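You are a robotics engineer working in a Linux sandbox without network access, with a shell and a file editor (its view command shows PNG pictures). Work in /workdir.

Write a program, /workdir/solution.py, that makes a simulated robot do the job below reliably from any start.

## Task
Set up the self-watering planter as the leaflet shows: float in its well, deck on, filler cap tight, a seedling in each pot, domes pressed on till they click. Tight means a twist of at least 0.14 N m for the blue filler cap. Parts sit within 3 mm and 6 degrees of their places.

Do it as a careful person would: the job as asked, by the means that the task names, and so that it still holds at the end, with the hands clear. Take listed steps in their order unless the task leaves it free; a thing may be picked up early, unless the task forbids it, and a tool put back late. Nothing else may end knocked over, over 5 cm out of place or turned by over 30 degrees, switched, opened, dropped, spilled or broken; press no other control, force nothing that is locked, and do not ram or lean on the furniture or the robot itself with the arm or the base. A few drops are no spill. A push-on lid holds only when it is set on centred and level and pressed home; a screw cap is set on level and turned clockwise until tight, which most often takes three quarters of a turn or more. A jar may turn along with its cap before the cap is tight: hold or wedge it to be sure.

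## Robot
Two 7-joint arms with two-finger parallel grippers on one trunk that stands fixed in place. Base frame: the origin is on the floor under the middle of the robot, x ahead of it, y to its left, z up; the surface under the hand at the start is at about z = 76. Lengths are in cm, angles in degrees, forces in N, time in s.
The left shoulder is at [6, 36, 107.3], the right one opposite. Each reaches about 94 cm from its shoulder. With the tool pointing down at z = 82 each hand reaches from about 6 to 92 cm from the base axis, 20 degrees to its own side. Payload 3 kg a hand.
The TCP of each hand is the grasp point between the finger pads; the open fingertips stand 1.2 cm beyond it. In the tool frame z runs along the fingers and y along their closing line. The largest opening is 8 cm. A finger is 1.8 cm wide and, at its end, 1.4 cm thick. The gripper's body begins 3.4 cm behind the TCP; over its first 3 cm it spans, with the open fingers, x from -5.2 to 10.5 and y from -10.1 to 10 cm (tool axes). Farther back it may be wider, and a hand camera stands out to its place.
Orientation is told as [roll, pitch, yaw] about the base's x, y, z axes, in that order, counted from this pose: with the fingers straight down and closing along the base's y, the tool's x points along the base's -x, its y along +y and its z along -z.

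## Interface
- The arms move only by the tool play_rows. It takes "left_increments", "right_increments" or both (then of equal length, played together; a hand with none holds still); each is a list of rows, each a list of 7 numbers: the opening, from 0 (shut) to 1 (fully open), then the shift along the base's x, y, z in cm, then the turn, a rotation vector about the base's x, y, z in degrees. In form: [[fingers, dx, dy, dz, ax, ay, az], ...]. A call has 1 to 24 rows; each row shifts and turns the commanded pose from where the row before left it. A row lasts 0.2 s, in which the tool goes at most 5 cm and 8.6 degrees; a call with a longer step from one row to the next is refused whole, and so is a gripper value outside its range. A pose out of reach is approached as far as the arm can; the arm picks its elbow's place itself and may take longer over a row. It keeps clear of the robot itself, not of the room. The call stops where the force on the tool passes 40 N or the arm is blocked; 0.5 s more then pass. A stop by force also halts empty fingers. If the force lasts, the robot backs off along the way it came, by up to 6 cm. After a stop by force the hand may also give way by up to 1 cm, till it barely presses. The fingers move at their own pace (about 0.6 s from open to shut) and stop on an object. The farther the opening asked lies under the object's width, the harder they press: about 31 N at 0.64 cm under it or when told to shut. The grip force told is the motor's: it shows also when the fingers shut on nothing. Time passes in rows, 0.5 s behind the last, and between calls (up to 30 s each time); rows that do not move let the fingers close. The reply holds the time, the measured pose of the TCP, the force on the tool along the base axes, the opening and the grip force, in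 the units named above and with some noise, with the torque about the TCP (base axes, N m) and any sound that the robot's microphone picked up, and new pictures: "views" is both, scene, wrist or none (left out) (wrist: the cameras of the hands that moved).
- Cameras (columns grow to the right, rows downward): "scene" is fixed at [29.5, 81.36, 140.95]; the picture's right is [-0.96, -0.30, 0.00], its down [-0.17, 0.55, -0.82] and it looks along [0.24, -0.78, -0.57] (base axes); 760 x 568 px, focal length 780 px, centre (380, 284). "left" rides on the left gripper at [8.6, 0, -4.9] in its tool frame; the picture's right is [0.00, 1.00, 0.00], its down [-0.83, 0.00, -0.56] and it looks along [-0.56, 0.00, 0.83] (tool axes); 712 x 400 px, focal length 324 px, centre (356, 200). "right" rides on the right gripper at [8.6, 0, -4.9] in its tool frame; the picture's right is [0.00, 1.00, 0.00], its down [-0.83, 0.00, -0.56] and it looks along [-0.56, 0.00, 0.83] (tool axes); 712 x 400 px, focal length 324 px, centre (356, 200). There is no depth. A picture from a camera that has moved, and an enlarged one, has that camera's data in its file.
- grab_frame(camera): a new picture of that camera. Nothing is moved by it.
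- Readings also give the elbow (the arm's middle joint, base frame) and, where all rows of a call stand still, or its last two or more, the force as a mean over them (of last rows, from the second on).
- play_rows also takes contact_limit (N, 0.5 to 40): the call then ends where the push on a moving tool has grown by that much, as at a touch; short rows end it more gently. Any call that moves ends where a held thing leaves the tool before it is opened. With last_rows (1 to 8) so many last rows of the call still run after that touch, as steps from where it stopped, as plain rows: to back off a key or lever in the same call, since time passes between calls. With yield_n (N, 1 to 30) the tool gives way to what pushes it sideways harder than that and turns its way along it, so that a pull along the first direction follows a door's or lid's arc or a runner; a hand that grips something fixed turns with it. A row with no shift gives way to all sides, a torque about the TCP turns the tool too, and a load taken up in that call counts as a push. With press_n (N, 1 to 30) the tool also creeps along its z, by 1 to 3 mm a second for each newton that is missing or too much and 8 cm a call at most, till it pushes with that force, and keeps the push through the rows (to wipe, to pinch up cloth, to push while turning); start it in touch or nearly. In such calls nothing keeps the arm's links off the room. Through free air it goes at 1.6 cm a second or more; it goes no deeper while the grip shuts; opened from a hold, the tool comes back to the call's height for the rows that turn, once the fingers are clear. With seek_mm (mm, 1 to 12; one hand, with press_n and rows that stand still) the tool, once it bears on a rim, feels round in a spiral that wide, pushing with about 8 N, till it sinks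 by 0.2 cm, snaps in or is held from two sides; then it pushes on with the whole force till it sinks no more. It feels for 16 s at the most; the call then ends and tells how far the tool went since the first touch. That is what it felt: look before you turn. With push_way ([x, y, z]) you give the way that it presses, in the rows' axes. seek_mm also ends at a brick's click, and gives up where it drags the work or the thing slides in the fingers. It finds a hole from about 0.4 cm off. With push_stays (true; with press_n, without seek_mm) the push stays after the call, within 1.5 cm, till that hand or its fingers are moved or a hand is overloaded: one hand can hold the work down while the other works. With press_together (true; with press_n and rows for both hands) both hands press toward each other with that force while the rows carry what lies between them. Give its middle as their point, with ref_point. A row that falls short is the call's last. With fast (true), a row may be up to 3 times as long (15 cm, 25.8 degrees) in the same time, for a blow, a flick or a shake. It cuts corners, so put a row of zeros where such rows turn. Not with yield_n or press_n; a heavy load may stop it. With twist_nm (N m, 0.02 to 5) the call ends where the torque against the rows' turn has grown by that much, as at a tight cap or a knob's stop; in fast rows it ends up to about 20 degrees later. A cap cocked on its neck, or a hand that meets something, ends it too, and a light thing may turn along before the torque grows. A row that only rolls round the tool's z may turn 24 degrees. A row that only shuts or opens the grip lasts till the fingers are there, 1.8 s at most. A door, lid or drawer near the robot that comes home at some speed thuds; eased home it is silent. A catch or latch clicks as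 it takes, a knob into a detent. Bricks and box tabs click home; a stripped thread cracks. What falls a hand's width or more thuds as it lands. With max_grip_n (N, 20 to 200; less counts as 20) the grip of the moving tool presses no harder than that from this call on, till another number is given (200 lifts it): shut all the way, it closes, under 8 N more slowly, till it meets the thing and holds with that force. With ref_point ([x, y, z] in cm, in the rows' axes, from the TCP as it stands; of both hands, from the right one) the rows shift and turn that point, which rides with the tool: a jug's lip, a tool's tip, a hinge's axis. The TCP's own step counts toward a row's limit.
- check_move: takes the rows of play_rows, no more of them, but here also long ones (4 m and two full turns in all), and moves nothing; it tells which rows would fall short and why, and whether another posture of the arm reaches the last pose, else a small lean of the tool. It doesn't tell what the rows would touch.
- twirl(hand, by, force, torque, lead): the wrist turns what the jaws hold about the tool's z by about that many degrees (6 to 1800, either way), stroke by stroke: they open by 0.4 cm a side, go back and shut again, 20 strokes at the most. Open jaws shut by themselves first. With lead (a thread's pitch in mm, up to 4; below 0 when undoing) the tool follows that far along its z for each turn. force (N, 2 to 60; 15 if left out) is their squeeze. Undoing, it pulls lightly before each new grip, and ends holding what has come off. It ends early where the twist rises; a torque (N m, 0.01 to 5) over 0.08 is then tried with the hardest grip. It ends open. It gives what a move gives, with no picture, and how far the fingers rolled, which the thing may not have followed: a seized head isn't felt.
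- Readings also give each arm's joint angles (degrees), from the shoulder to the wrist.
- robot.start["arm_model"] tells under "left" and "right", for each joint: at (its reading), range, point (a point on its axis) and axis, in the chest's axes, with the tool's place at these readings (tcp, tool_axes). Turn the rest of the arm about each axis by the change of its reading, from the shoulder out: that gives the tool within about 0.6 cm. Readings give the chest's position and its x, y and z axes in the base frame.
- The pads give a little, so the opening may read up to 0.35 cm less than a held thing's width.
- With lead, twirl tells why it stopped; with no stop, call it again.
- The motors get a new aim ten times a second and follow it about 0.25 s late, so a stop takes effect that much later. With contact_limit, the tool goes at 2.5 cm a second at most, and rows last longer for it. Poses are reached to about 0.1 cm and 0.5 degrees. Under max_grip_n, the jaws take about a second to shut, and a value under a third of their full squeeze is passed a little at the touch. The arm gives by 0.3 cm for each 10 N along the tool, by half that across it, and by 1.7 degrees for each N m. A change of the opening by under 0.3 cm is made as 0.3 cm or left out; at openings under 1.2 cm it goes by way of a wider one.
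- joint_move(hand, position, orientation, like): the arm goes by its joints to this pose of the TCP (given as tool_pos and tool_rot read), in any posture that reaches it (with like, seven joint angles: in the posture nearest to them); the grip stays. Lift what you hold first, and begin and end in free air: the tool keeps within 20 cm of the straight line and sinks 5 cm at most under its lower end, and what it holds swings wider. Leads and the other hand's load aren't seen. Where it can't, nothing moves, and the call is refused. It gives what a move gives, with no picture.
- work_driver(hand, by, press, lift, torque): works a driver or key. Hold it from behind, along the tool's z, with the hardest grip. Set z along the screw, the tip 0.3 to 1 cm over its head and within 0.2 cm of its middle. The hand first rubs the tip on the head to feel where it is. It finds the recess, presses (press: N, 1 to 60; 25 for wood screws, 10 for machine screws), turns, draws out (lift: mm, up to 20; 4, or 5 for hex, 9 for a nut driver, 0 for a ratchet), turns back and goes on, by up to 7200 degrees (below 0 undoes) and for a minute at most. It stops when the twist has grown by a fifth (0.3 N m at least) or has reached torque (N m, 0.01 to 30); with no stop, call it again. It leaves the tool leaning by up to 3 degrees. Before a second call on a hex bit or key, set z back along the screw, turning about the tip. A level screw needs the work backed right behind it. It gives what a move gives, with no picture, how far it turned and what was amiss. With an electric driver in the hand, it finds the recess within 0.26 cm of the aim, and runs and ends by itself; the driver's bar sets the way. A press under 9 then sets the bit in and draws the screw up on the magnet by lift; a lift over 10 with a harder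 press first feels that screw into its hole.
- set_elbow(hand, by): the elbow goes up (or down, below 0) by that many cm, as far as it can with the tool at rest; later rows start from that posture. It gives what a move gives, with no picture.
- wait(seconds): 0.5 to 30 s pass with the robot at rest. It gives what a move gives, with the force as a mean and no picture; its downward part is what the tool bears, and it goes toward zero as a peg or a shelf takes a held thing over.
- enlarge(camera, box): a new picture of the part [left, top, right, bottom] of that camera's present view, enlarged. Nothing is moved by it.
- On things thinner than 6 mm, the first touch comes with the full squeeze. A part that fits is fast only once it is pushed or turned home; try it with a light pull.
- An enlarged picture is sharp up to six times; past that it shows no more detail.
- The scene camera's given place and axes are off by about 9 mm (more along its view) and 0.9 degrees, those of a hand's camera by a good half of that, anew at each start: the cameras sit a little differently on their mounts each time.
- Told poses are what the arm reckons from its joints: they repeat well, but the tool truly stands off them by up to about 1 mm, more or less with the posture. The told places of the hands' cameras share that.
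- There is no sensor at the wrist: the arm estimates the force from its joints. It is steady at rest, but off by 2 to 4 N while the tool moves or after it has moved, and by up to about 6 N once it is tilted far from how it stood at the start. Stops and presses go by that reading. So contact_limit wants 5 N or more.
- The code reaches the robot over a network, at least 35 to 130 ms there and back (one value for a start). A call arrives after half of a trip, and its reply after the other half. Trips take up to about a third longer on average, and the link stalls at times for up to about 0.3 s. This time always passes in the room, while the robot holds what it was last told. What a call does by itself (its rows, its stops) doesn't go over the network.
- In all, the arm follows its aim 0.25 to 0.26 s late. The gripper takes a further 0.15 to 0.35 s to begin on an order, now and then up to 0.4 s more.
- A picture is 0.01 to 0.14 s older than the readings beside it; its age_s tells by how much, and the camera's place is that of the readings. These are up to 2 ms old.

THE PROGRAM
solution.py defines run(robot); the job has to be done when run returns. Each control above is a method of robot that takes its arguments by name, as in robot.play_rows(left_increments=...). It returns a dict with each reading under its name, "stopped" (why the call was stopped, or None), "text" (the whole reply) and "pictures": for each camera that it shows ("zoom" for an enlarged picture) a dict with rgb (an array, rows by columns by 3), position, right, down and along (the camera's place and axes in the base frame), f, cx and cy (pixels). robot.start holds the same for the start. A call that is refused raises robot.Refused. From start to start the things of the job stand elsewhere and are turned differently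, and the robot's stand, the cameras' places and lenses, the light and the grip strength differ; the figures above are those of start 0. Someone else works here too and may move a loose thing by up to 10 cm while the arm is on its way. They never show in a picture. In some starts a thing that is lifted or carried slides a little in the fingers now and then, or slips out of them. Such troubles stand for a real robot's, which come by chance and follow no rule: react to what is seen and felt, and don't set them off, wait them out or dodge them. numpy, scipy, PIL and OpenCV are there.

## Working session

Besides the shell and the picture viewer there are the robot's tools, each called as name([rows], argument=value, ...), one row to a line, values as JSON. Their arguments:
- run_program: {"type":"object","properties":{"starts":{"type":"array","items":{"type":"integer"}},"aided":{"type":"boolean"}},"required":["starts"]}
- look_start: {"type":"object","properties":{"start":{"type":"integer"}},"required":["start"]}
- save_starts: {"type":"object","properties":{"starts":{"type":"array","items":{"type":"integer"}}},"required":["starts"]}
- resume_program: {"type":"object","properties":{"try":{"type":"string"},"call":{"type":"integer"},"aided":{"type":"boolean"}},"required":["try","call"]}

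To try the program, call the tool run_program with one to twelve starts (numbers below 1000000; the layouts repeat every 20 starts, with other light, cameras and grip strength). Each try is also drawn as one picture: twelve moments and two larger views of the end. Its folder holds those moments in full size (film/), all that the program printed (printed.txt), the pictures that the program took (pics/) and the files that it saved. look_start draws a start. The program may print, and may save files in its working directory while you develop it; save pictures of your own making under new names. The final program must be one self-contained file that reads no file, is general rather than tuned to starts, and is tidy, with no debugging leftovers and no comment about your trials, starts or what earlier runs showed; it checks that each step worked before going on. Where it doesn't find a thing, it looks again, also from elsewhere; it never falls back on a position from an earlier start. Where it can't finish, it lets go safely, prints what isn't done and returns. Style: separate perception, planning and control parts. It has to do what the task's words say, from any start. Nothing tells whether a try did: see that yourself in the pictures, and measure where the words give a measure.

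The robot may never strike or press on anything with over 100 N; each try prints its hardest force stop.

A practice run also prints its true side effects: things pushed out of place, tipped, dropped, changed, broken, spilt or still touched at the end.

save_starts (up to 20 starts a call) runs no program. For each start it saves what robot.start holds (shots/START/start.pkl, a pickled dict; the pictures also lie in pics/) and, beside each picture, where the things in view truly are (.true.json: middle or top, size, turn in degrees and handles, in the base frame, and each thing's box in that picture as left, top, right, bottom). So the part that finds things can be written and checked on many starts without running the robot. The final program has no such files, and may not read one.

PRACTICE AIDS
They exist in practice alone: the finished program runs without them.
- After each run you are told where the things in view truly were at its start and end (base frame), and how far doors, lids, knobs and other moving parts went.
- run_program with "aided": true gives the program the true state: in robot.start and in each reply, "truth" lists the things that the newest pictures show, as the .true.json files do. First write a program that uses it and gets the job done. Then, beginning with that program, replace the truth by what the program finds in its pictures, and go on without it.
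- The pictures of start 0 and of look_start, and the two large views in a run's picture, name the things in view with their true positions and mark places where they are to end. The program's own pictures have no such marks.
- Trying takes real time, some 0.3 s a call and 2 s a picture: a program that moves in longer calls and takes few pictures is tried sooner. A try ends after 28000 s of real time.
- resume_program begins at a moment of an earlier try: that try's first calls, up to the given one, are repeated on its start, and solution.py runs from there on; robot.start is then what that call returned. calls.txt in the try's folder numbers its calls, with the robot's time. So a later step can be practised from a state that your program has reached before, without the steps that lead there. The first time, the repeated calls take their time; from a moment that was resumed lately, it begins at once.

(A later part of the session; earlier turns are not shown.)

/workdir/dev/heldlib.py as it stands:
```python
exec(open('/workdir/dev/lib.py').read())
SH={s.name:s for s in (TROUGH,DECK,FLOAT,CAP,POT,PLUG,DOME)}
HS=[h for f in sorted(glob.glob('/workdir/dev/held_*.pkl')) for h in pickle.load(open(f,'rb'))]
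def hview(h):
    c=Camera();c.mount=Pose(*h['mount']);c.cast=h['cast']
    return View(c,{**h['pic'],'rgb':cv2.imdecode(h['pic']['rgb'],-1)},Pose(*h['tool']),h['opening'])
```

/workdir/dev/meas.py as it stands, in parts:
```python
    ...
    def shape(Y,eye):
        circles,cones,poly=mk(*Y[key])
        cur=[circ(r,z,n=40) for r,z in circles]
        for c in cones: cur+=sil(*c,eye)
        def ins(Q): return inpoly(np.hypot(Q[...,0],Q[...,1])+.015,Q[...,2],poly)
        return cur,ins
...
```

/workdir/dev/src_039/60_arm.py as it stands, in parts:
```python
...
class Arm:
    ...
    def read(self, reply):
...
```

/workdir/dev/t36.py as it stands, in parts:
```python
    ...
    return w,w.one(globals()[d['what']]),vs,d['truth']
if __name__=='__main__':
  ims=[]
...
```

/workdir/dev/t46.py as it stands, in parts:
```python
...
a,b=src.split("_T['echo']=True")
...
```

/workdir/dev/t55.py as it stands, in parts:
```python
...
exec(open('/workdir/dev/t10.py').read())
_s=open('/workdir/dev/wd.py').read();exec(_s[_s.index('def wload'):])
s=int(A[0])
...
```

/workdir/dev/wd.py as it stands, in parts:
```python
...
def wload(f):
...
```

```bash
cd /workdir && cat dev/pic.py; cat dev/replay.py; sed -n 160,204p runs/040_start146/calls.txt | cut -c1-200
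```

```text
"pic.py RUN calls... : shows the logged pictures"
import sys,pickle,cv2,numpy as np
s,log=pickle.load(open(f'/workdir/runs/{sys.argv[1]}/log.pkl','rb'))
ims=[]
for n in map(int,sys.argv[2:]):
    while not (isinstance(log[n-1][2],dict) and log[n-1][2]['pictures']): n+=1
    p=next(iter(log[n-1][2]['pictures'].values()));im=cv2.imdecode(p['rgb'],-1)[...,:3].copy();im=cv2.resize(im,(712,400));cv2.putText(im,str(n),(4,18),0,.6,(255,255,0),2);ims.append(im);print(n,{k:v for k,v in p.items() if k!='rgb'})
ims+=[0*ims[0]]*(len(ims)%2 if len(ims)>1 else 0)
cv2.imwrite('/workdir/v/a.png',np.vstack([np.hstack(ims[i:i+2]) for i in range(0,len(ims),2)])[...,::-1])
"replay.py RUN [own] [calls...] : runs the program against a logged try; draws the last fit made after each given call"
import sys,glob,os,pickle
os.environ['OMP_NUM_THREADS']='1';os.environ['OPENBLAS_NUM_THREADS']='1'
RUN=sorted(glob.glob(f'/workdir/runs/{sys.argv[1]}*'))[0];ARG=sys.argv[2:]
if 'own' in ARG: ARG.remove('own');exec(compile(open(RUN+'/solution.py').read(),'sol','exec'))
else:
    for _f in sorted(glob.glob('/workdir/src/[0-9]*.py'))+['/workdir/dev/hook.py']+['/workdir/dev/fault.py']*('fault' in ARG): exec(compile(open(_f).read(),_f,'exec'))
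_s=open('/workdir/dev/lib.py').read();exec(_s[_s.index('def draw'):])
WANT=[int(a) for a in ARG if a.isdigit()];FITS={};STATE={}
class End(BaseException): pass
class Replay:
    class Refused(Exception): pass
    def __init__(s): s.start,s.log=pickle.load(open(RUN+'/log.pkl','rb'));s.i=0
    def __getattr__(s,name):
        def call(**k):
            if s.i>=len(s.log) or (WANT and s.i>=max(WANT)): raise End
            while s.log[s.i][0]!=name or (name=='play_rows' and set(k)!=set(s.log[s.i][1])):
                if name=='check_move': return dict(text='every row is in reach')
                if name=='play_rows' and s.log[s.i][0]!='check_move' and not (s.log[s.i][0]=='play_rows' and len(s.log[s.i][1])==1): _LOG.append(None) if 0 else 0;return s.last
                s.i+=1;_LOG.append(('skip',))
                if s.i>=len(s.log): raise End
            r=s.log[s.i][2];s.i+=1
            if isinstance(r,str): raise s.Refused(r)
            if 'left_tool_pos' in r: s.last=r
            return {**r,'pictures':{c:{**p,'rgb':cv2.imdecode(p['rgb'],-1)} for c,p in r['pictures'].items()}}
        return call
def keep(r,s,*b):
    if len(_LOG) in WANT: FITS.setdefault((len(_LOG),s.shape.name,id(s.views[-1]),len(s.views)),[]).append((r,s.views,[Thing(o.shape,o.pose) for o in s.others]))
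after(Search,'fitted',keep)
after(Job,'__init__',lambda r,s,*a:STATE.update(job=s))
_T['echo']=True
if 'quiet' in ARG: _print=lambda *a:None
try: _run(Spy(Replay()))
except (End,RuntimeError): pass
import builtins;print=builtins.print
def overlays():
    ims=[]
    for k,c in FITS.items():
        t,vs,oth=max(c,key=lambda c:c[0].score)
        if len(vs)==1 or 'all' in ARG:
            for v in vs[-2:]:
                im=draw(v,[t],oth);cv2.putText(im,f'{k[0]} {k[1]} s{t.score:.2f} m{t.match:.2f} t{t.pose.tilt:.0f}',(4,16),0,.55,(255,255,0),2);ims.append(im)
    return ims
if WANT and sys.argv[0].endswith('replay.py'): save(overlays(),2,1 if len(FITS)<7 else .8)
160 248.8 s play_rows
161 248.8 s grab_frame
162 250.7 s check_move
163 256.1 s play_rows
164 258.9 s play_rows
165 258.9 s grab_frame
166 259.1 s enlarge
167 260.2 s play_rows
168 263.6 s play_rows
169 263.7 s enlarge
170 264.8 s play_rows
171 266.4 s play_rows
172 267.6 s check_move
173 272.9 s play_rows
174 273.9 s play_rows
175 273.9 s grab_frame
176 274.3 s check_move
177 277.1 s play_rows
178 277.2 s grab_frame
179 277.5 s check_move
180 280.8 s play_rows
181 280.9 s grab_frame
182 281.6 s check_move
183 283.4 s play_rows
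184 283.4 s grab_frame
185 283.5 s check_move
186 286.1 s play_rows
187 286.2 s grab_frame
188 287.1 s check_move
189 291.7 s play_rows
190 291.8 s grab_frame
191 293.0 s check_move
192 298.3 s play_rows
193 302.3 s play_rows
194 302.4 s grab_frame
195 304.4 s check_move
196 309.8 s play_rows
197 311.2 s play_rows
198 312.6 s check_move
199 314.4 s play_rows
200 314.5 s grab_frame
201 314.7 s enlarge
202 315.8 s play_rows
203 318.9 s play_rows
204 319.0 s enlarge
```

View /workdir/runs/040_start146/film.png

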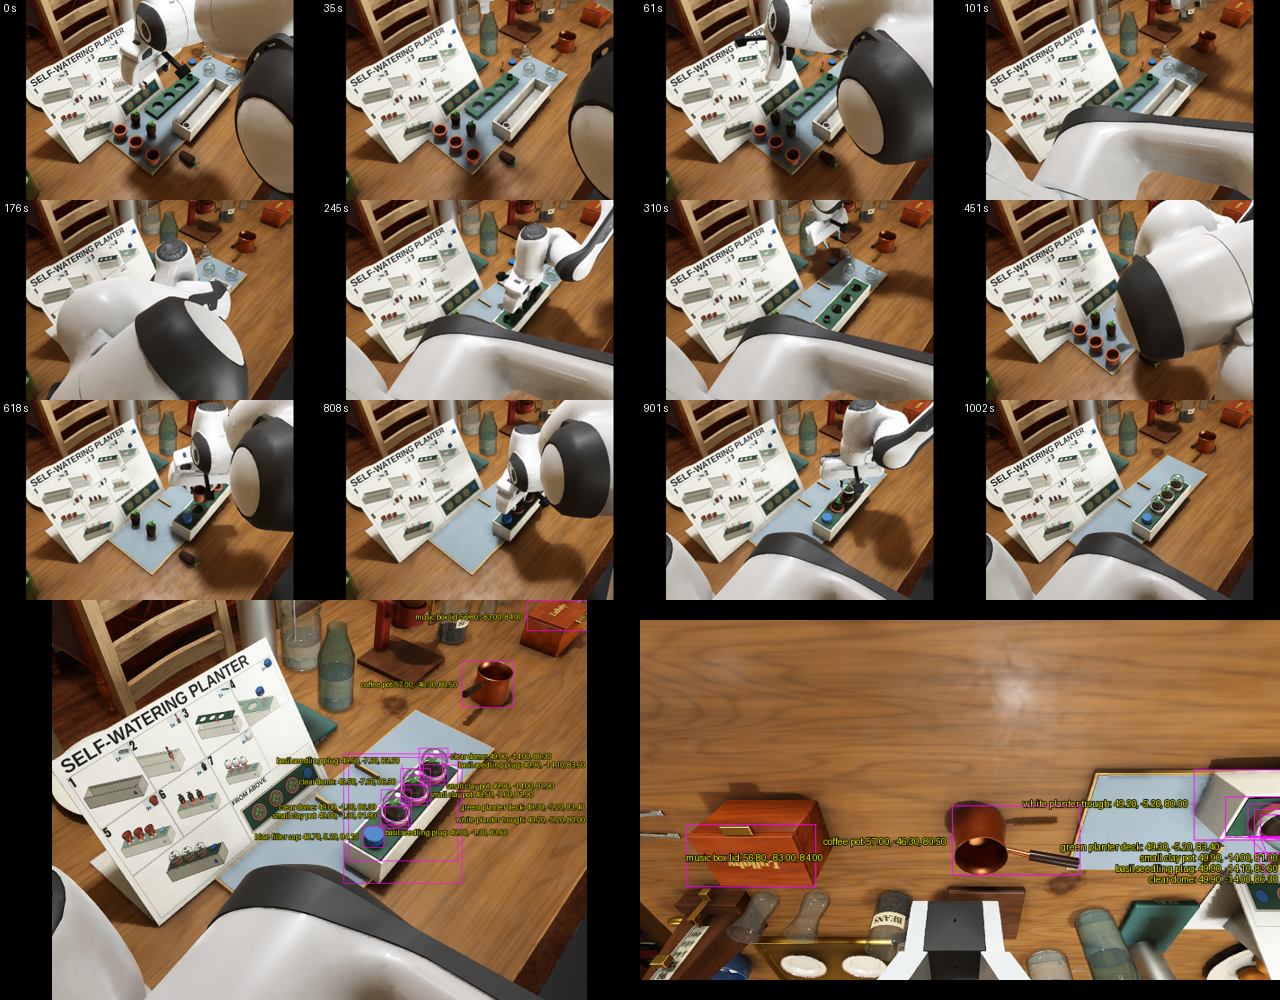

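```bash
cd /workdir && head -30 runs/040_start146/trace.txt | cut -c1-330; ls dev; cat dev/t69.py | head -40; grep -h "take.*filler cap" runs/03[3-7]*/trace.txt runs/040*/trace.txt | cut -c1-120
```

```text
    0 0 == find the parts
  117 102   large [('work board', [56.6, -5.1, 76.5], 0.66, 90, 0), ('deck', [62.3, -5.0, 79.3], 0.75, -90, 0), ('trough', [49.1, -5.2, 80.0], 0.82, 93, 0), ('leaflet', [76.4, 15.6, 89.4], 0.79, -90, 1)]
  117 102   parts pot [([49.3, 21.2, 79.1], 0.86, 0), ([63.7, 21.2, 79.0], 0.85, 0), ([56.5, 21.2, 79.0], 0.84, 0)] doubt
  117 102   parts seedling [([56.5, 14.0, 80.4], 0.79, 0), ([63.7, 14.0, 80.3], 0.78, 0), ([40.9, 13.5, 77.6], 0.67, 84)] doubt
  117 102   parts filler cap [([68.7, -26.4, 76.8], 0.83, 0)] doubt
  117 102   parts float [([68.8, -19.3, 78.8], 0.74, 0)] doubt
  117 102   parts dome [([51.1, -28.7, 79.4], 0.82, 0), ([59.3, -24.9, 79.4], 0.79, 0), ([67.0, -33.8, 79.3], 0.7, 20), ([59.9, -14.5, 82.3], 0.33, 71)] doubt
  117 102 == stand the trough firmly
  117 102 == put the float in its well
  117 102 take left float w0.8 cost 5.7 [ 68.7 -19.3  81.5] y-15 l[ -5. -19.] -> [48.5  5.2 77.9] tilt 0>0
  155 107   refit float 1 s0.75 m0.71 n1 [ 68.88 -19.25  78.8 ] t0 
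  160 110   refit float 1 s0.70 m0.65 n9 [ 68.89 -19.27  78.8 ] t0 
  160 110   refit float 2 s0.77 m0.73 n1 [ 68.89 -19.26  78.8 ] t0 
  176 120   held float m0.67 slid [0.01 0.06 0.01] [ 0.03 -0.   -0.01] 
  176 121   planter ['0.78', '0.78'] 
  176 121   base trough ['0.78'] [49.17 -5.23 79.98] 
  185 125   lowered left 0.04 off [ 0.02 -0.01  0.04] F [1.6 0.  1.8] op 0.74 dq 87
  188 128   planter ['0.76'] 
  188 128   seen_in float True [(0.55, 0.49, [-0.01, -0.02, 0.0], 0.0), (0.58, 0.52, [-0.16, -0.05, -0.12], 0.3)]
  188 128 == put the deck on
  188 128 take right deck w2.2 cost 10.1 [62.3 -5.8 79.6] y0 l[ 0. -0.] -> [49.2 -5.2 82.4] tilt 0>0
  202 132   unwound left [ -5. -41. -24. 152. -16.  68. -18.]
  207 136   refit deck 1 s0.81 m0.82 n1 [62.25 -4.98 79.33] t0 
  211 139   refit deck 1 s0.83 m0.87 n1 [62.22 -4.98 79.33] t0 
  211 139   refit deck 2 s0.86 m0.86 n1 [62.24 -4.98 79.33] t0 
  230 150   held deck m0.82 slid [-0.01 -0.03  0.02] [ 0.03 -0.08 -0.01] 
  230 151   planter ['0.71', '0.71', '0.74'] 
  230 151   base trough ['0.76'] [49.   -5.16 79.98] 
  238 155    play_rows {'contact_limit': 6.0} stopped in row 13 (right hand): the force on the tool changed by as much as was asked [49.02, -4.27, 83.99] [-0.7, 1.2, 2.9]
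  245 158   lowered left -0.02 off [ 0.03 -0.01 -0.02] F [-0.2  1.3  0.6] op 2.1 dq 29
X8.pkl
X8b.pkl
big0.pkl
big1.pkl
big10.pkl
big11.pkl
big12.pkl
big13.pkl
big14.pkl
big15.pkl
big16.pkl
big17.pkl
big18.pkl
big19.pkl
big2.pkl
big3.pkl
big4.pkl
big5.pkl
big6.pkl
big7.pkl
big8.pkl
big9.pkl
brief.sh
cal0.py
case_026_start44.pkl
case_031_start64.pkl
case_031_start65.pkl
case_031_start70.pkl
case_034_start76.pkl
case_034_start77.pkl
case_034_start84.pkl
case_034_start92.pkl
caselib.py
col.pkl
collect.py
deckheld_035_start84.pkl
e1.py
e2.py
e3.py
e4.py
e5.py
e6.py
e7.py
e8.py
e9.py
exp_cap.py
exp_desc.py
exp_off.py
fa_022_start13_207.pkl
fa_022_start18_246.pkl
fa_022_start18_600.pkl
fa_022_start19_380.pkl
fa_022_start2_133.pkl
fa_025_start1_159.pkl
fa_025_start3_160.pkl
fa_025_start8_162.pkl
fault.py
fault_037.py
getheld.py
getsurvey.py
held_017_start0.pkl
held_017_start15.pkl
held_017_start8.pkl
held_017_start9.pkl
held_019_start1.pkl
held_019_start14.pkl
held_019_start15.pkl
held_019_start16.pkl
held_019_start17.pkl
held_019_start2.pkl
held_019_start4.pkl
heldlib.py
hook.py
hook9.py
lib.py
live.py
live.sh
live.tpl
live2.sh
m1.py
m2.py
m3.py
mc.sh
mc0.txt
mc1.txt
mc2.txt
mc3.txt
mc_a.txt
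mc_b.txt
meas.py
mkfault.py
mkpatch.py
mkworld.py
moved.py
noway.pkl
patch.py
pic.py
presses.py
replay.py
rp_023_start34_625.pkl
rp_023_start34_642.pkl
rp_024_start13_144.pkl
rp_024_start13_195.pkl
small0.pkl
small1.pkl
small10.pkl
small11.pkl
small12.pkl
small13.pkl
small14.pkl
small15.pkl
small16.pkl
small17.pkl
small18.pkl
small19.pkl
small2.pkl
small3.pkl
small4.pkl
small5.pkl
small6.pkl
small7.pkl
small8.pkl
small9.pkl
solution_020.py
src_024
src_025
src_026b
src_031
src_034b
src_035
src_036
src_039
stop_at.py
sub.py
survey_only.py
sv1.pkl
sv10.pkl
sv11.pkl
sv12.pkl
sv14.pkl
sv15.pkl
sv16.pkl
sv17.pkl
sv2.pkl
sv4.pkl
sv9.pkl
svlib.py
t1.py
t10.py
t11.py
t12.py
t13.py
t14.py
t15.py
t16.py
t17.py
t18.py
t19.py
t2.py
t20.py
t21.py
t22.py
t23.py
t24.py
t25.py
t26.py
t27.py
t28.py
t29.py
t29.sh
t3.py
t30.py
t31.py
t32.py
t33.py
t34.py
t35.py
t36.py
t37.py
t38.py
t39.py
t4.py
t40.py
t41.py
t42.py
t43.py
t44.py
t45.py
t46.py
t47.py
t48.py
t49.py
t5.py
t50.py
t51.py
t52.py
t53.py
t54.py
t55.py
t56.py
t57.py
t58.py
t59.py
t6.py
t60.py
t61.py
t62.py
t63.py
t64.py
t65.py
t66.py
t67.py
t68.py
t69.py
t7.py
t70.py
t71.py
t72.py
t73.py
t74.py
t75.py
t76.py
t77.py
t78.py
t8.py
t9.py
tr.py
unused.py
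variant.sh
w1.pkl
w10.pkl
w11.pkl
w12.pkl
w14.pkl
w15.pkl
w16.pkl
w17.pkl
w2.pkl
w3.pkl
w4.pkl
w5.pkl
w6.pkl
w7.pkl
w9.pkl
wd.py
wd_025_start1_102.pkl
wd_026_start51_470.pkl
wd_026_start51_528.pkl
wd_026_start51_555.pkl
wd_026_start56_569.pkl
wd_026_start57_261.pkl
x0.py
"held deck regression on the stored cases"
exec(open('/workdir/dev/heldlib.py').read())
rng=np.random.default_rng(0)
for h in HS:
    sh=SH[h['name']];P=Pose(*h['pose']);T=Pose(*h['tool']);tr=np.array(h['truth']['centre'])
    if sh is not DECK: continue
    v=hview(h);S=Search(sh,[v],None);f=S.held(P,T);row=[]
    for shift,ang in ((.4,0),(.3,8),(.7,18),(0,4)):
        piv=T.along(PAD);Q=(piv@Pose(R=turn(rng.choice([-1,1])*ang*EY))@piv.inverse()@f.pose).shifted(shift*unit(EZ+.3*rng.normal()*T.R[:,0]))
        g=S.held(Q,T);row+=[*g.pose.off(f.pose)]
    print(h['run'][-12:],round(f.match,2),(f.middle-tr).round(2),round(f.pose.tilt,1),h['truth']['tilt'],np.round(row,1))
  226 156 take left filler cap w3.3 cost 7.5 [78.5  2.  77.8] y-165 l[  5. -19.] -> [61.3 -0.4 84. ] tilt 0>0
  404 238 take right filler cap w3.3 cost 11.9 [58.9  2.4 84.4] y160 l[ 5. 14.] -> [49.2 -7.5 77.6] tilt 124>90
  442 257 take left filler cap w3.3 cost 1.6 [50.3  3.6 77.5] y-0 l[0. 0.] -> [61.1 -0.4 84. ] tilt 0>0
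  270 179 take right filler cap w3.3 cost 4.8 [ 67.  -13.9  78.8] y75 l[19. -5.] -> [65.7 -6.5 83.8] tilt 0>0
  225 153 take right filler cap w3.3 cost 4.3 [ 59.4 -26.4  78.5] y15 l[-3. 10.] -> [ 51.3 -10.4  83.9] tilt 0>0
  228 154 take right filler cap w3.3 cost 18.8 [ 86.  -17.8  77.7] y-45 l[-14. -14.] -> [ 66.3 -10.5  83.9] tilt 0>0
  220 155 take right filler cap w3.3 cost 2.0 [ 53.5 -36.4  78.5] y-15 l[0. 0.] -> [ 51.3 -20.4  84. ] tilt 0>0
  310 212 take right filler cap w3.3 cost 16.3 [ 72.2 -20.   78.4] y171 l[-14. -39.] -> [ 62.2 -22.6  78.7] tilt 150>90
  366 240 take left filler cap w3.3 cost 17.3 [ 61.7 -21.5  79.2] y-229 l[-19. -16.] -> [54.9 11.1 84. ] tilt 85>0
  500 300 take left filler cap w3.3 cost 19.1 [55.2 10.9 85.1] y-80 l[-59.  -7.] -> [42.4 10.  77.6] tilt 177>90
  549 325 take right filler cap w3.3 cost 11.9 [41.1 10.2 78.1] y180 l[ -0. -50.] -> [55.1 11.1 84. ] tilt 90>0
  229 154 take left filler cap w3.3 cost 7.0 [78.5  1.9 77.8] y-165 l[  5. -19.] -> [61.3 -0.4 84. ] tilt 0>0
  259 182 take right filler cap w3.3 cost 2.3 [ 70.6 -13.5  78.4] y-15 l[ 3. 10.] -> [64.7 -5.5 83.9] tilt 0>0
  244 176 take right filler cap w3.3 cost 3.5 [ 74.1 -22.   77.8] y0 l[ -0. -10.] -> [ 55.  -22.4  84. ] tilt 0>0
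  269 181 take right filler cap w3.3 cost 13.1 [ 72.5 -20.1  78.4] y-1 l[ -0. -11.] -> [55.4 11.2 83.9] tilt 39>0
  257 182 take right filler cap w3.3 cost 1.8 [ 70.7 -13.6  78.6] y-15 l[0. 0.] -> [64.8 -5.4 84. ] tilt 0>0
  245 176 take right filler cap w3.3 cost 3.7 [ 74.1 -22.   77.7] y0 l[ -0. -10.] -> [ 55.1 -22.4  83.9] tilt 0>0
  288 195 take right filler cap w3.3 cost 4.8 [ 56.7 -24.3  78.7] y-45 l[7. 7.] -> [50.5  4.7 83.9] tilt 0>0
  340 231 take right filler cap w3.3 cost 2.8 [ 62.2 -26.3  78.4] y8 l[ 1. -6.] -> [50.5  4.6 83.9] tilt 4>0
  317 216 take right filler cap w3.3 cost 4.4 [ 67.  -13.9  78.9] y-60 l[17. 10.] -> [65.2 -6.3 83.9] tilt 0>0
  223 155 take right filler cap w3.3 cost 16.4 [85.2 -2.8 77.7] y180 l[ -0. -30.] -> [65.3 13.7 83.9] tilt 0>0
  244 168 take right filler cap w3.3 cost 24.1 [85.2 -3.  77.8] y195 l[  8. -29.] -> [65.3 13.7 83.9] tilt 0>0
  347 230 take right filler cap w3.3 cost 25.3 [88.6 -7.5 77.8] y202 l[ 11. -28.] -> [52.   2.  76.7] tilt 0>28
  394 256 take left filler cap w3.3 cost 1.1 [52.   2.1 77.4] y-0 l[0. 0.] -> [65.3 13.7 83.9] tilt 0>0
  274 181 take right filler cap w3.3 cost 4.5 [ 67.  -13.8  78.8] y75 l[19. -5.] -> [65.7 -6.5 83.9] tilt 0>0
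  432 291 take right filler cap w3.3 cost 11.8 [ 72.6 -20.1  78.5] y-1 l[ -0. -11.] -> [55.5 11.2 84. ] tilt 39>0
  222 155 take right filler cap w3.3 cost 4.3 [ 53.4 -36.3  78.9] y-15 l[ -3. -10.] -> [ 51.3 -20.4  84. ] tilt 0>0
  211 152 take right filler cap w3.3 cost 4.8 [ 69.1 -17.   79. ] y-90 l[20. -0.] -> [ 66.3 -10.3  84.1] tilt 0>0
  232 158 take right filler cap w3.3 cost 7.1 [ 73.9 -22.3  77.8] y-15 l[ -3. -10.] -> [ 56.2 -20.7  84.1] tilt 0>0
  225 155 take left filler cap w3.3 cost 7.5 [78.5  2.  77.7] y-165 l[  5. -19.] -> [61.3 -0.4 83.9] tilt 0>0
  248 159 take right filler cap w3.3 cost 30.1 [ 68.9 -26.4  77.8] y15 l[-3. 10.] -> [48.6  5.2 83.9] tilt 0>0
  260 179 take right filler cap w3.3 cost 5.1 [ 57.1 -19.   78.9] y-75 l[19.  5.] -> [ 55.3 -12.   84. ] tilt 0>0
  209 152 take right filler cap w3.3 cost 9.7 [ 80.2 -23.4  77.7] y-15 l[ -5. -19.] -> [ 61.3 -20.4  83.9] tilt 0>0
  227 154 take right filler cap w3.3 cost 3.4 [ 59.3 -26.5  78.5] y30 l[0. 0.] -> [ 51.3 -10.4  83.9] tilt 0>0
  511 335 take right filler cap w3.3 cost 5.7 [ 70.7 -23.   77.4] y45 l[0. 0.] -> [51.3 -5.4 83.9] tilt 0>0
  356 246 take right filler cap w3.3 cost 4.9 [ 67.  -28.9  78.8] y105 l[10.  3.] -> [ 66.2 -20.4  83.9] tilt 0>0
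  408 286 take right filler cap w3.3 cost 5.4 [ 66.8 -27.8  78.9] y105 l[10.  3.] -> [ 66.2 -20.4  84. ] tilt 0>0
  333 227 take right filler cap w3.3 cost 21.1 [ 82.  -22.1  77.8] y-45 l[-14. -14.] -> [ 61.3 -15.4  84. ] tilt 0>0
  268 189 take right filler cap w3.3 cost 4.8 [ 69.1 -17.   78.9] y-90 l[20. -0.] -> [ 66.1 -10.3  84. ] tilt 0>0
  328 231 take right filler cap w3.3 cost 5.0 [ 68.7 -16.3  78.9] y90 l[20.  0.] -> [ 66.1 -10.3  84. ] tilt 0>0
  274 189 take right filler cap w3.3 cost 5.3 [68.7 -7.2 77.7] y-0 l[  0. -10.] -> [51.4 -0.4 84. ] tilt 0>0
  332 232 take right filler cap w3.3 cost 2.2 [65.2 -5.8 78.5] y15 l[  3. -10.] -> [51.4 -0.4 84. ] tilt 0>0
  304 227 take right filler cap w3.3 cost 2.6 [68.9 -6.6 78.5] y-75 l[10.  3.] -> [61.3 -0.4 83.9] tilt 0>0
  272 181 take right filler cap w3.3 cost 15.8 [ 72.5 -20.1  78.4] y-1 l[ -0. -11.] -> [55.3 11.2 83.9] tilt 39>0
  249 161 take right filler cap w3.3 cost 65.5 [ 68.9 -26.4  77.7] y15 l[-8. 29.] -> [48.5  5.2 83.9] tilt 0>0
  302 194 take right filler cap w3.3 cost 77.8 [ 68.9 -26.3  77.7] y15 l[-8. 29.] -> [48.5  5.2 83.9] tilt 0>0
  311 197 take right filler cap w3.3 cost 85.9 [ 68.9 -26.4  77.7] y-0 l[-0. 30.] -> [48.5  5.2 83.9] tilt 0>0
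  215 152 take right filler cap w3.3 cost 10.9 [ 82.  -22.1  77.7] y-45 l[-14. -14.] -> [ 61.3 -15.4  84. ] tilt 0>0
  244 176 take right filler cap w3.3 cost 3.1 [ 74.1 -22.   77.4] y-0 l[  0. -10.] -> [ 55.  -22.4  84. ] tilt 0>0
  269 176 take right filler cap w3.3 cost 4.3 [ 56.7 -24.3  78.8] y-45 l[7. 7.] -> [49.8  4.6 83.9] tilt 0>0
  264 182 take right filler cap w3.3 cost 4.7 [ 66.9 -13.9  78.9] y75 l[19. -5.] -> [65.6 -6.6 83.9] tilt 0>0
  223 155 take right filler cap w3.3 cost 21.7 [ 85.9 -17.7  77.6] y-45 l[-14. -14.] -> [ 66.3 -10.4  83.8] tilt 0>0
  275 186 take right filler cap w3.3 cost 16.0 [85.2 -2.9 77.7] y180 l[ -0. -30.] -> [65.4 13.7 84. ] tilt 0>0
  292 197 take right filler cap w3.3 cost 23.4 [85.2 -2.9 77.8] y195 l[  8. -29.] -> [65.4 13.7 84. ] tilt 0>0
```

```bash
cd /workdir && cat dev/wd.py; cat src/42_hand.py; cat dev/t60.py | head -40
```

```text
import sys,glob,os,pickle,time
os.environ['OMP_NUM_THREADS']='1';os.environ['OPENBLAS_NUM_THREADS']='1'
for _f in sorted(glob.glob('/workdir/src/[0-9]*.py')): exec(compile(open(_f).read(),_f,'exec'))
_s=open('/workdir/dev/lib.py').read();exec(_s[_s.index('def draw'):])
np.set_printoptions(precision=2,suppress=True,linewidth=200)
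def wload(f):
    d=pickle.load(open(f,'rb'));w=World();w.level=d['level']
    for n,p,R,fit in d['things']:
        t=Thing(globals()[n],Pose(p,R));w.things.append(t)
        if fit: w.fitted.append(t)
    w.fitted.sort(key=lambda t:t.shape is not TROUGH)
    c=w.clutter;c.seen,c.bare,c.explained=d['seen'],d['bare'],d['explained'];c.conclude([])
    class R: start=d['start']
    arms=[Arm(R,h) for h in HANDS]
    for a,(p,Rm,o) in zip(arms,d['arms']): a.pose=Pose(p,Rm);a.opening=a.order=o
    return w,Planner(w,arms),arms
def tt(arm,t):
    c=arm.kinematics.coordinates(t.p,t.R); return f'{c[:3].round(1)} y{c[6]:.0f} l{c[3:5].round()}'

def _routes(P,arm,goal,op):
    arm.order=arm.opening=op; return Router(P,arm,goal).ways()
Planner.routes=_routes
# ======================================================================================================
# Planning: the hand, and the ways to hold each part
# ======================================================================================================

TIP = box_skin((-0.9, 0, -0.6), (0.9, 1.45, 1.2), 0.5)
ROOT = box_skin((-1.05, 0, -3.4), (1.05, 1.45, -0.6), 0.75)
ROOT[:, 1] += np.interp(ROOT[:, 2], (-2.4, -0.6), (1.15, 0))
BODY = np.vstack([box_skin((-2.1, -10.2, -10), (2.1, 10.2, -3.4), 1.4),
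                  box_skin((-5.2, -1.9, -8.2), (-2.8, 1.9, -4.5), 1.3),
                  box_skin((7, -1.6, -8.8), (11, 1.6, -4.3), 1.3),
                  line((2.5, 0, -8.5), (8, 0, -5), 1.0)[0],
                  box_skin((-3.2, -9, -15), (3.2, 9, -10.5), 2.3)])


def hand_points(opening):
    """Groups of points over the hand, in the tool frame, each with the gap that it should keep."""
    def both(finger):
        return np.vstack([(finger + opening / 2 * EY) * [1, side, 1] for side in (1, -1)])
    return [(both(TIP), 0.3), (both(ROOT), 0.5), (BODY, 1.2)]


class Grips:
    """The tool poses, in a part's own frame, in which it can be held, and how much each is to be avoided."""

    def __init__(self, width, pads, yaws=(0,), leans=range(-170, 181, 10), spare=1.6, back=0.0, frame=Pose()):
        self.width, self.opening, self.release = width, width + spare, width + 0.6 * spare
        self.poses, self.costs = [], []
        for (*pad, cost), yaw, lean in itertools.product(pads, yaws, leans):
            self.poses.append(frame @ Pose(pad, tool_rotation(yaw, lean)).along(-PAD - back))
            self.costs.append(cost)


def by_fingertips(width, *heights):
    return Grips(width, [(0, 0, z, 0) for z in heights], (0, 7.5), spare=1.0, back=0.5)


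def end_to_end(shape, out):
    """Grips on a lying part's two ends, that far above its axis."""
    lying = Pose(R=turn(-90 * EY))
    return Grips(shape.height, [(shape.height / 2, 0, out, 0)], (90, -90), span(20, 10), 1.2, frame=lying)


def by_a_web(leans, cost):
    """Grips on the deck between two of its holes."""
    pads = [(x, 0, z, cost + abs(x) + 6 * z) for x in (0.8, -5.6) for z in (0.25, 0.65, 1.03)]
    return Grips(2.2, pads, (90, -90), leans, 1.6)


GRIPS = {
    FLOAT: Grips(0.8, [(0, 0, 5.2, 0), (0.6, 0, 5.2, 2), (-0.6, 0, 5.2, 2)], spare=2.2),
    CAP: Grips(3.3, [(0, 0, 1.08, 0), (0, 0, 1.42, 1.5), (0, 0, 0.75, 0), (0, 0, 0.42, 0), (0, 0, 0.08, 1.5)]),
    POT: Grips(4.7, [(0, 0, 3.5, 0), (0, 0, 4.2, 0.5), (0, 0, 4.5, 4)]),
    PLUG: Grips(3.3, [(0, 0, 4.0, 0), (0, 0, 4.75, 0.5), (0, 0, 5.0, 4)]),
    DOME: Grips(4.75, [(0, 0, 1.9, 0), (0, 0, 2.4, 0.5), (0, 0, 1.3, 0.5)]),
    DECK: Grips(2.2, [(0.8, 0, 0.25, 0), (0.8, 0, 1.03, 5)], yaws=(90, -90), leans=(0,), spare=2.2),
    TROUGH: Grips(0.95, [(0, 3.25, 5.0, 0), (0, -3.25, 5.0, 0)], yaws=(0, 180), leans=(0,), spare=1.8),
}
# Poorer grips, which will do to move a part out of a tight place.
SPARE_GRIPS = {
    FLOAT: [by_fingertips(1.7, 0.6, 1.6), end_to_end(FLOAT, 0.3)],
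    CAP: [by_fingertips(3.3, 0.4, 1.1), end_to_end(CAP, 1.0)],
    POT: [by_fingertips(4.7, 3.5), by_fingertips(3.8, 1.0), end_to_end(POT, 1.55)],
    PLUG: [by_fingertips(3.3, 4.0, 3.0), by_fingertips(3.0, 1.2)],
    DOME: [by_fingertips(4.75, 1.0, 2.2), end_to_end(DOME, 0.3)],
    DECK: [by_a_web(range(-40, 11, 10), 0), by_a_web((20, 30, 40), 10)],  # the latter hide its face from the camera
}

# The tilt at which each part lies on its side; one from which it falls onto its foot, and one onto its side.
LYING = {FLOAT: 90, CAP: 90, POT: 79, PLUG: 84, DOME: 89}
RIGHTING = {FLOAT: 12, CAP: 28, POT: 16, PLUG: 12, DOME: 24}
TOPPLING = {FLOAT: 90, CAP: 102, POT: 115, PLUG: 84, DOME: 110}


def spins(pose, shape, step=15):
    """The poses that are all the same for that shape; the first has its y level."""
    if not shape.round:
        return [pose]
    first = Pose(pose.p, tilted(pose.tilt, bearing(pose.axis) if pose.tilt > 3 else 0.0)).aligned(pose.axis)
    return [first @ Pose(R=R) for R in yawed(np.arange(0, 360, step))]


"scores of (re)found parts, and whether a refit then confirmed them"
import glob,re
from collections import defaultdict
R=defaultdict(list);S=defaultdict(list)
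for f in sorted(glob.glob('/workdir/runs/0[23]*/trace.txt')):
    if int(f.split('/')[-2][:3])<22: continue
    L=open(f).read().split('\n');known=set();first=None
    for i,l in enumerate(L):
        m=re.search(r' (\d+)   parts (.*?) (\[.*\]) doubt',l)
        if not m: continue
        first=first or m[1]
        c=eval(m[3])
        if m[1]==first: S[m[2]]+=[x[1] for x in c]
        elif c and (m[2],c[-1][1],round(c[-1][0][0]/2),round(c[-1][0][1]/2)) not in known:
            nxt=[x for x in L[i:] if 'refit '+m[2]+' 2' in x or '!!' in x]
            R[m[2]].append((c[-1][1],'' if nxt and 'refit' in nxt[0] else '?'+f.split('/')[-2].replace('start','')))
        known|={(m[2],x[1],round(x[0][0]/2),round(x[0][1]/2)) for x in c}
for k in S: print(k,'survey',sorted(S[k])[:12],len(S[k]),'\n   again',*[f'{a}{b}' for a,b in sorted(R[k])])
```

```bash
cd /workdir && grep -l "wd_" dev/*.py | head; grep -n "pickle.dump" dev/*.py | grep -v hook | cut -c1-220 | head -20
```

```text
dev/t46.py
dev/t52.py
dev/t53.py
dev/t54.py
dev/collect.py:46:    pickle.dump(log,open('log.pkl','wb'))
dev/exp_desc.py:47:    pickle.dump(out, open('out.pkl', 'wb'))
dev/getheld.py:14:pickle.dump(H,open(f'/workdir/dev/held_{sys.argv[1]}.pkl','wb'));print(sys.argv[1],len(H))
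dev/getsurvey.py:12:    pickle.dump((out,[(names[id(t.shape)],t.pose.p,t.pose.R) for t in known]),open('/workdir/dev/sv%s.pkl'%RUN.split('start')[1],'wb'));raise End
dev/m1.py:9:pickle.dump(X,open('X8.pkl','wb'))
dev/m2.py:11:pickle.dump(X,open('X8b.pkl','wb'))
dev/solution_020.py:2248:            open('trace.txt', 'w').write('\n'.join(_OUT) + '\n'); pickle.dump((dict(robot.start), _LOG), open('log.pkl', 'wb')); pickle.dump(_T.get('wall'), open('wall.pkl', 'wb'))
dev/t10.py:16:        pickle.dump(out,open(f,'wb'))
dev/t12.py:10:pickle.dump(D,open('/workdir/dev/close.pkl','wb'))
dev/t29.py:14:pickle.dump(res,open(f'/workdir/v/r{sys.argv[1]}.pkl','wb'))
dev/t3.py:32:S={k:np.vstack(v) for k,v in S.items()};pickle.dump((S,cal),open('dev/col.pkl','wb'))
dev/t33.py:6:    pickle.dump(([(names[id(t.shape)],t.pose.p,t.pose.R) for t in known],C.seen,C.bare),open(f'/workdir/dev/w{s}.pkl','wb'))
dev/t35.py:10:    pickle.dump(dict(things=[(names[id(t.shape)],t.pose.p,t.pose.R,t in w.fitted) for t in w.things],level=w.level,what=names[id(thing.shape)],truth=_T['truth'],
dev/t38.py:15:            pickle.dump(dict(things=[(names[id(t.shape)],t.pose.p,t.pose.R,t in w.fitted) for t in w.things],seen=w.clutter.seen,bare=w.clutter.bare,dist=w.clutter.distances,open=w.clutter.open_table,hand=a
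dev/t40.py:12:        pickle.dump(dict(things=[(names[id(t.shape)],t.pose.p,t.pose.R,t in w.fitted) for t in w.things],level=w.level,what='TROUGH',truth=_T['truth'],
dev/t46.py:10:pickle.dump(dict(things=[(names[id(t.shape)],t.pose.p,t.pose.R,t in w.fitted) for t in w.things],level=w.level,seen=w.clutter.seen,bare=w.clutter.bare,explained=w.clutter.explained,
dev/t5.py:29:    pickle.dump(({h:(c.mount.p,c.mount.R,c.cast) for h,c in cams.items()},[(t.pose.p,t.pose.R) for t in kn]),open(f'/workdir/dev/big{s}.pkl','wb'))
dev/t61.py:15:pickle.dump(CASES,open(f'/workdir/dev/case_{sys.argv[1]}.pkl','wb'));print(sys.argv[1],[c[:3] for c in CASES if c[0]=='find'])
dev/t66.py:16:pickle.dump(CASES,open(f'/workdir/dev/deckheld_{runs[0]}.pkl','wb'));print(runs[0],len(CASES))
dev/x0.py:33:    def save(s): pickle.dump(s.log,open('log.pkl','wb'))
```

```bash
cd /workdir && cat dev/t46.py; time python dev/t46.py 040_start146 own quiet 161 2>&1 | tail -3; ls dev/wd_040*
```

```text
"dump the world at a call: t46.py RUN call"
import sys
RUN0,N=sys.argv[1],int(sys.argv[2])
src=open('/workdir/dev/replay.py').read()
a,b=src.split("_T['echo']=True")
sys.argv=['x',RUN0,'quiet',str(N)]+sys.argv[3:]
exec(a);_p=print
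exec("_T['echo']=True"+b)
j=STATE['job'];w=j.world;names={id(v):k for k,v in globals().items() if k.isupper()}
pickle.dump(dict(things=[(names[id(t.shape)],t.pose.p,t.pose.R,t in w.fitted) for t in w.things],level=w.level,seen=w.clutter.seen,bare=w.clutter.bare,explained=w.clutter.explained,
  start=pickle.load(open(RUN+'/log.pkl','rb'))[0],arms=[(a.pose.p,a.pose.R,a.opening) for a in j.mover.arms]),open(f'/workdir/dev/wd_{RUN0}_{N}.pkl','wb'))
print(len(_LOG),[(t.name,t.middle.round(1)) for t in w.things])
    RUN0,N=sys.argv[1],int(sys.argv[2])
                       ~~~^^^^^^^^^^^^^
ValueError: invalid literal for int() with base 10: 'own'
real	0m0.028s
user	0m0.025s
sys	0m0.004s
ls: cannot access 'dev/wd_040*': No such file or directory
```

```bash
cd /workdir && time python dev/t46.py 040_start146 162 2>&1 | tail -3; cat > dev/t80.py <<'EOF'
"draw the clutter height map: t80.py wd"
exec(open('/workdir/dev/wd.py').read())
def cmap(w):
    c=w.clutter;occ=c.distances<=0
    top=np.where(occ.any(2),occ.shape[2]-np.argmax(occ[:,:,::-1],2),0)
    im=cv2.applyColorMap(np.uint8(top*255/32),cv2.COLORMAP_JET);im[top==0]=60
    k=9;im=cv2.resize(im,None,fx=k,fy=k,interpolation=0)
    def px(p): return tuple(int(v) for v in ((p[1]-c.LOW[1])/c.CELL*k+k/2,(p[0]-c.LOW[0])/c.CELL*k+k/2))
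    for t in w.things:
        h=cv2.convexHull(np.array([px(p) for p in t.skin]));cv2.polylines(im,[h],True,(255,255,255),1)
    for x in range(40,111,10): cv2.putText(im,str(x),px((x,-78)),0,.4,(255,255,255),1)
    for y in range(-70,71,10): cv2.putText(im,str(y),px((35,y)),0,.4,(255,255,255),1)
    return im
if __name__=='__main__':
    cv2.imwrite('/workdir/v/a.png',np.vstack([cmap(wload(f)[0]) for f in sys.argv[1:]]))
EOF
python dev/t80.py dev/wd_040_start146_162.pkl
```

```text
162 [('work board', array([56.6, -5.1, 76.5])), ('deck', array([49. , -5.2, 83.4])), ('trough', array([49. , -5.2, 80. ])), ('leaflet', array([76.4, 15.6, 89.4])), ('pot', array([49.3, 21.2, 79.1])), ('pot', array([63.7, 21.2, 79. ])), ('pot', array([56.5, 21.2, 79. ])), ('seedling', array([56.5, 14. , 80.4])), ('seedling', array([63.7, 14. , 80.3])), ('seedling', array([40.9, 13.5, 77.6])), ('filler cap', array([ 68.7, -26.4,  76.8])), ('float', array([48.5,  5.2, 80.7])), ('dome', array([ 51.1, -28.7,  79.4])), ('dome', array([ 59.3, -24.9,  79.4])), ('dome', array([ 67. , -33.8,  79.3])), ("deck's stand", array([62.2, -5. , 77.7]))]
real	0m53.371s
user	0m52.678s
sys	0m0.740s
```

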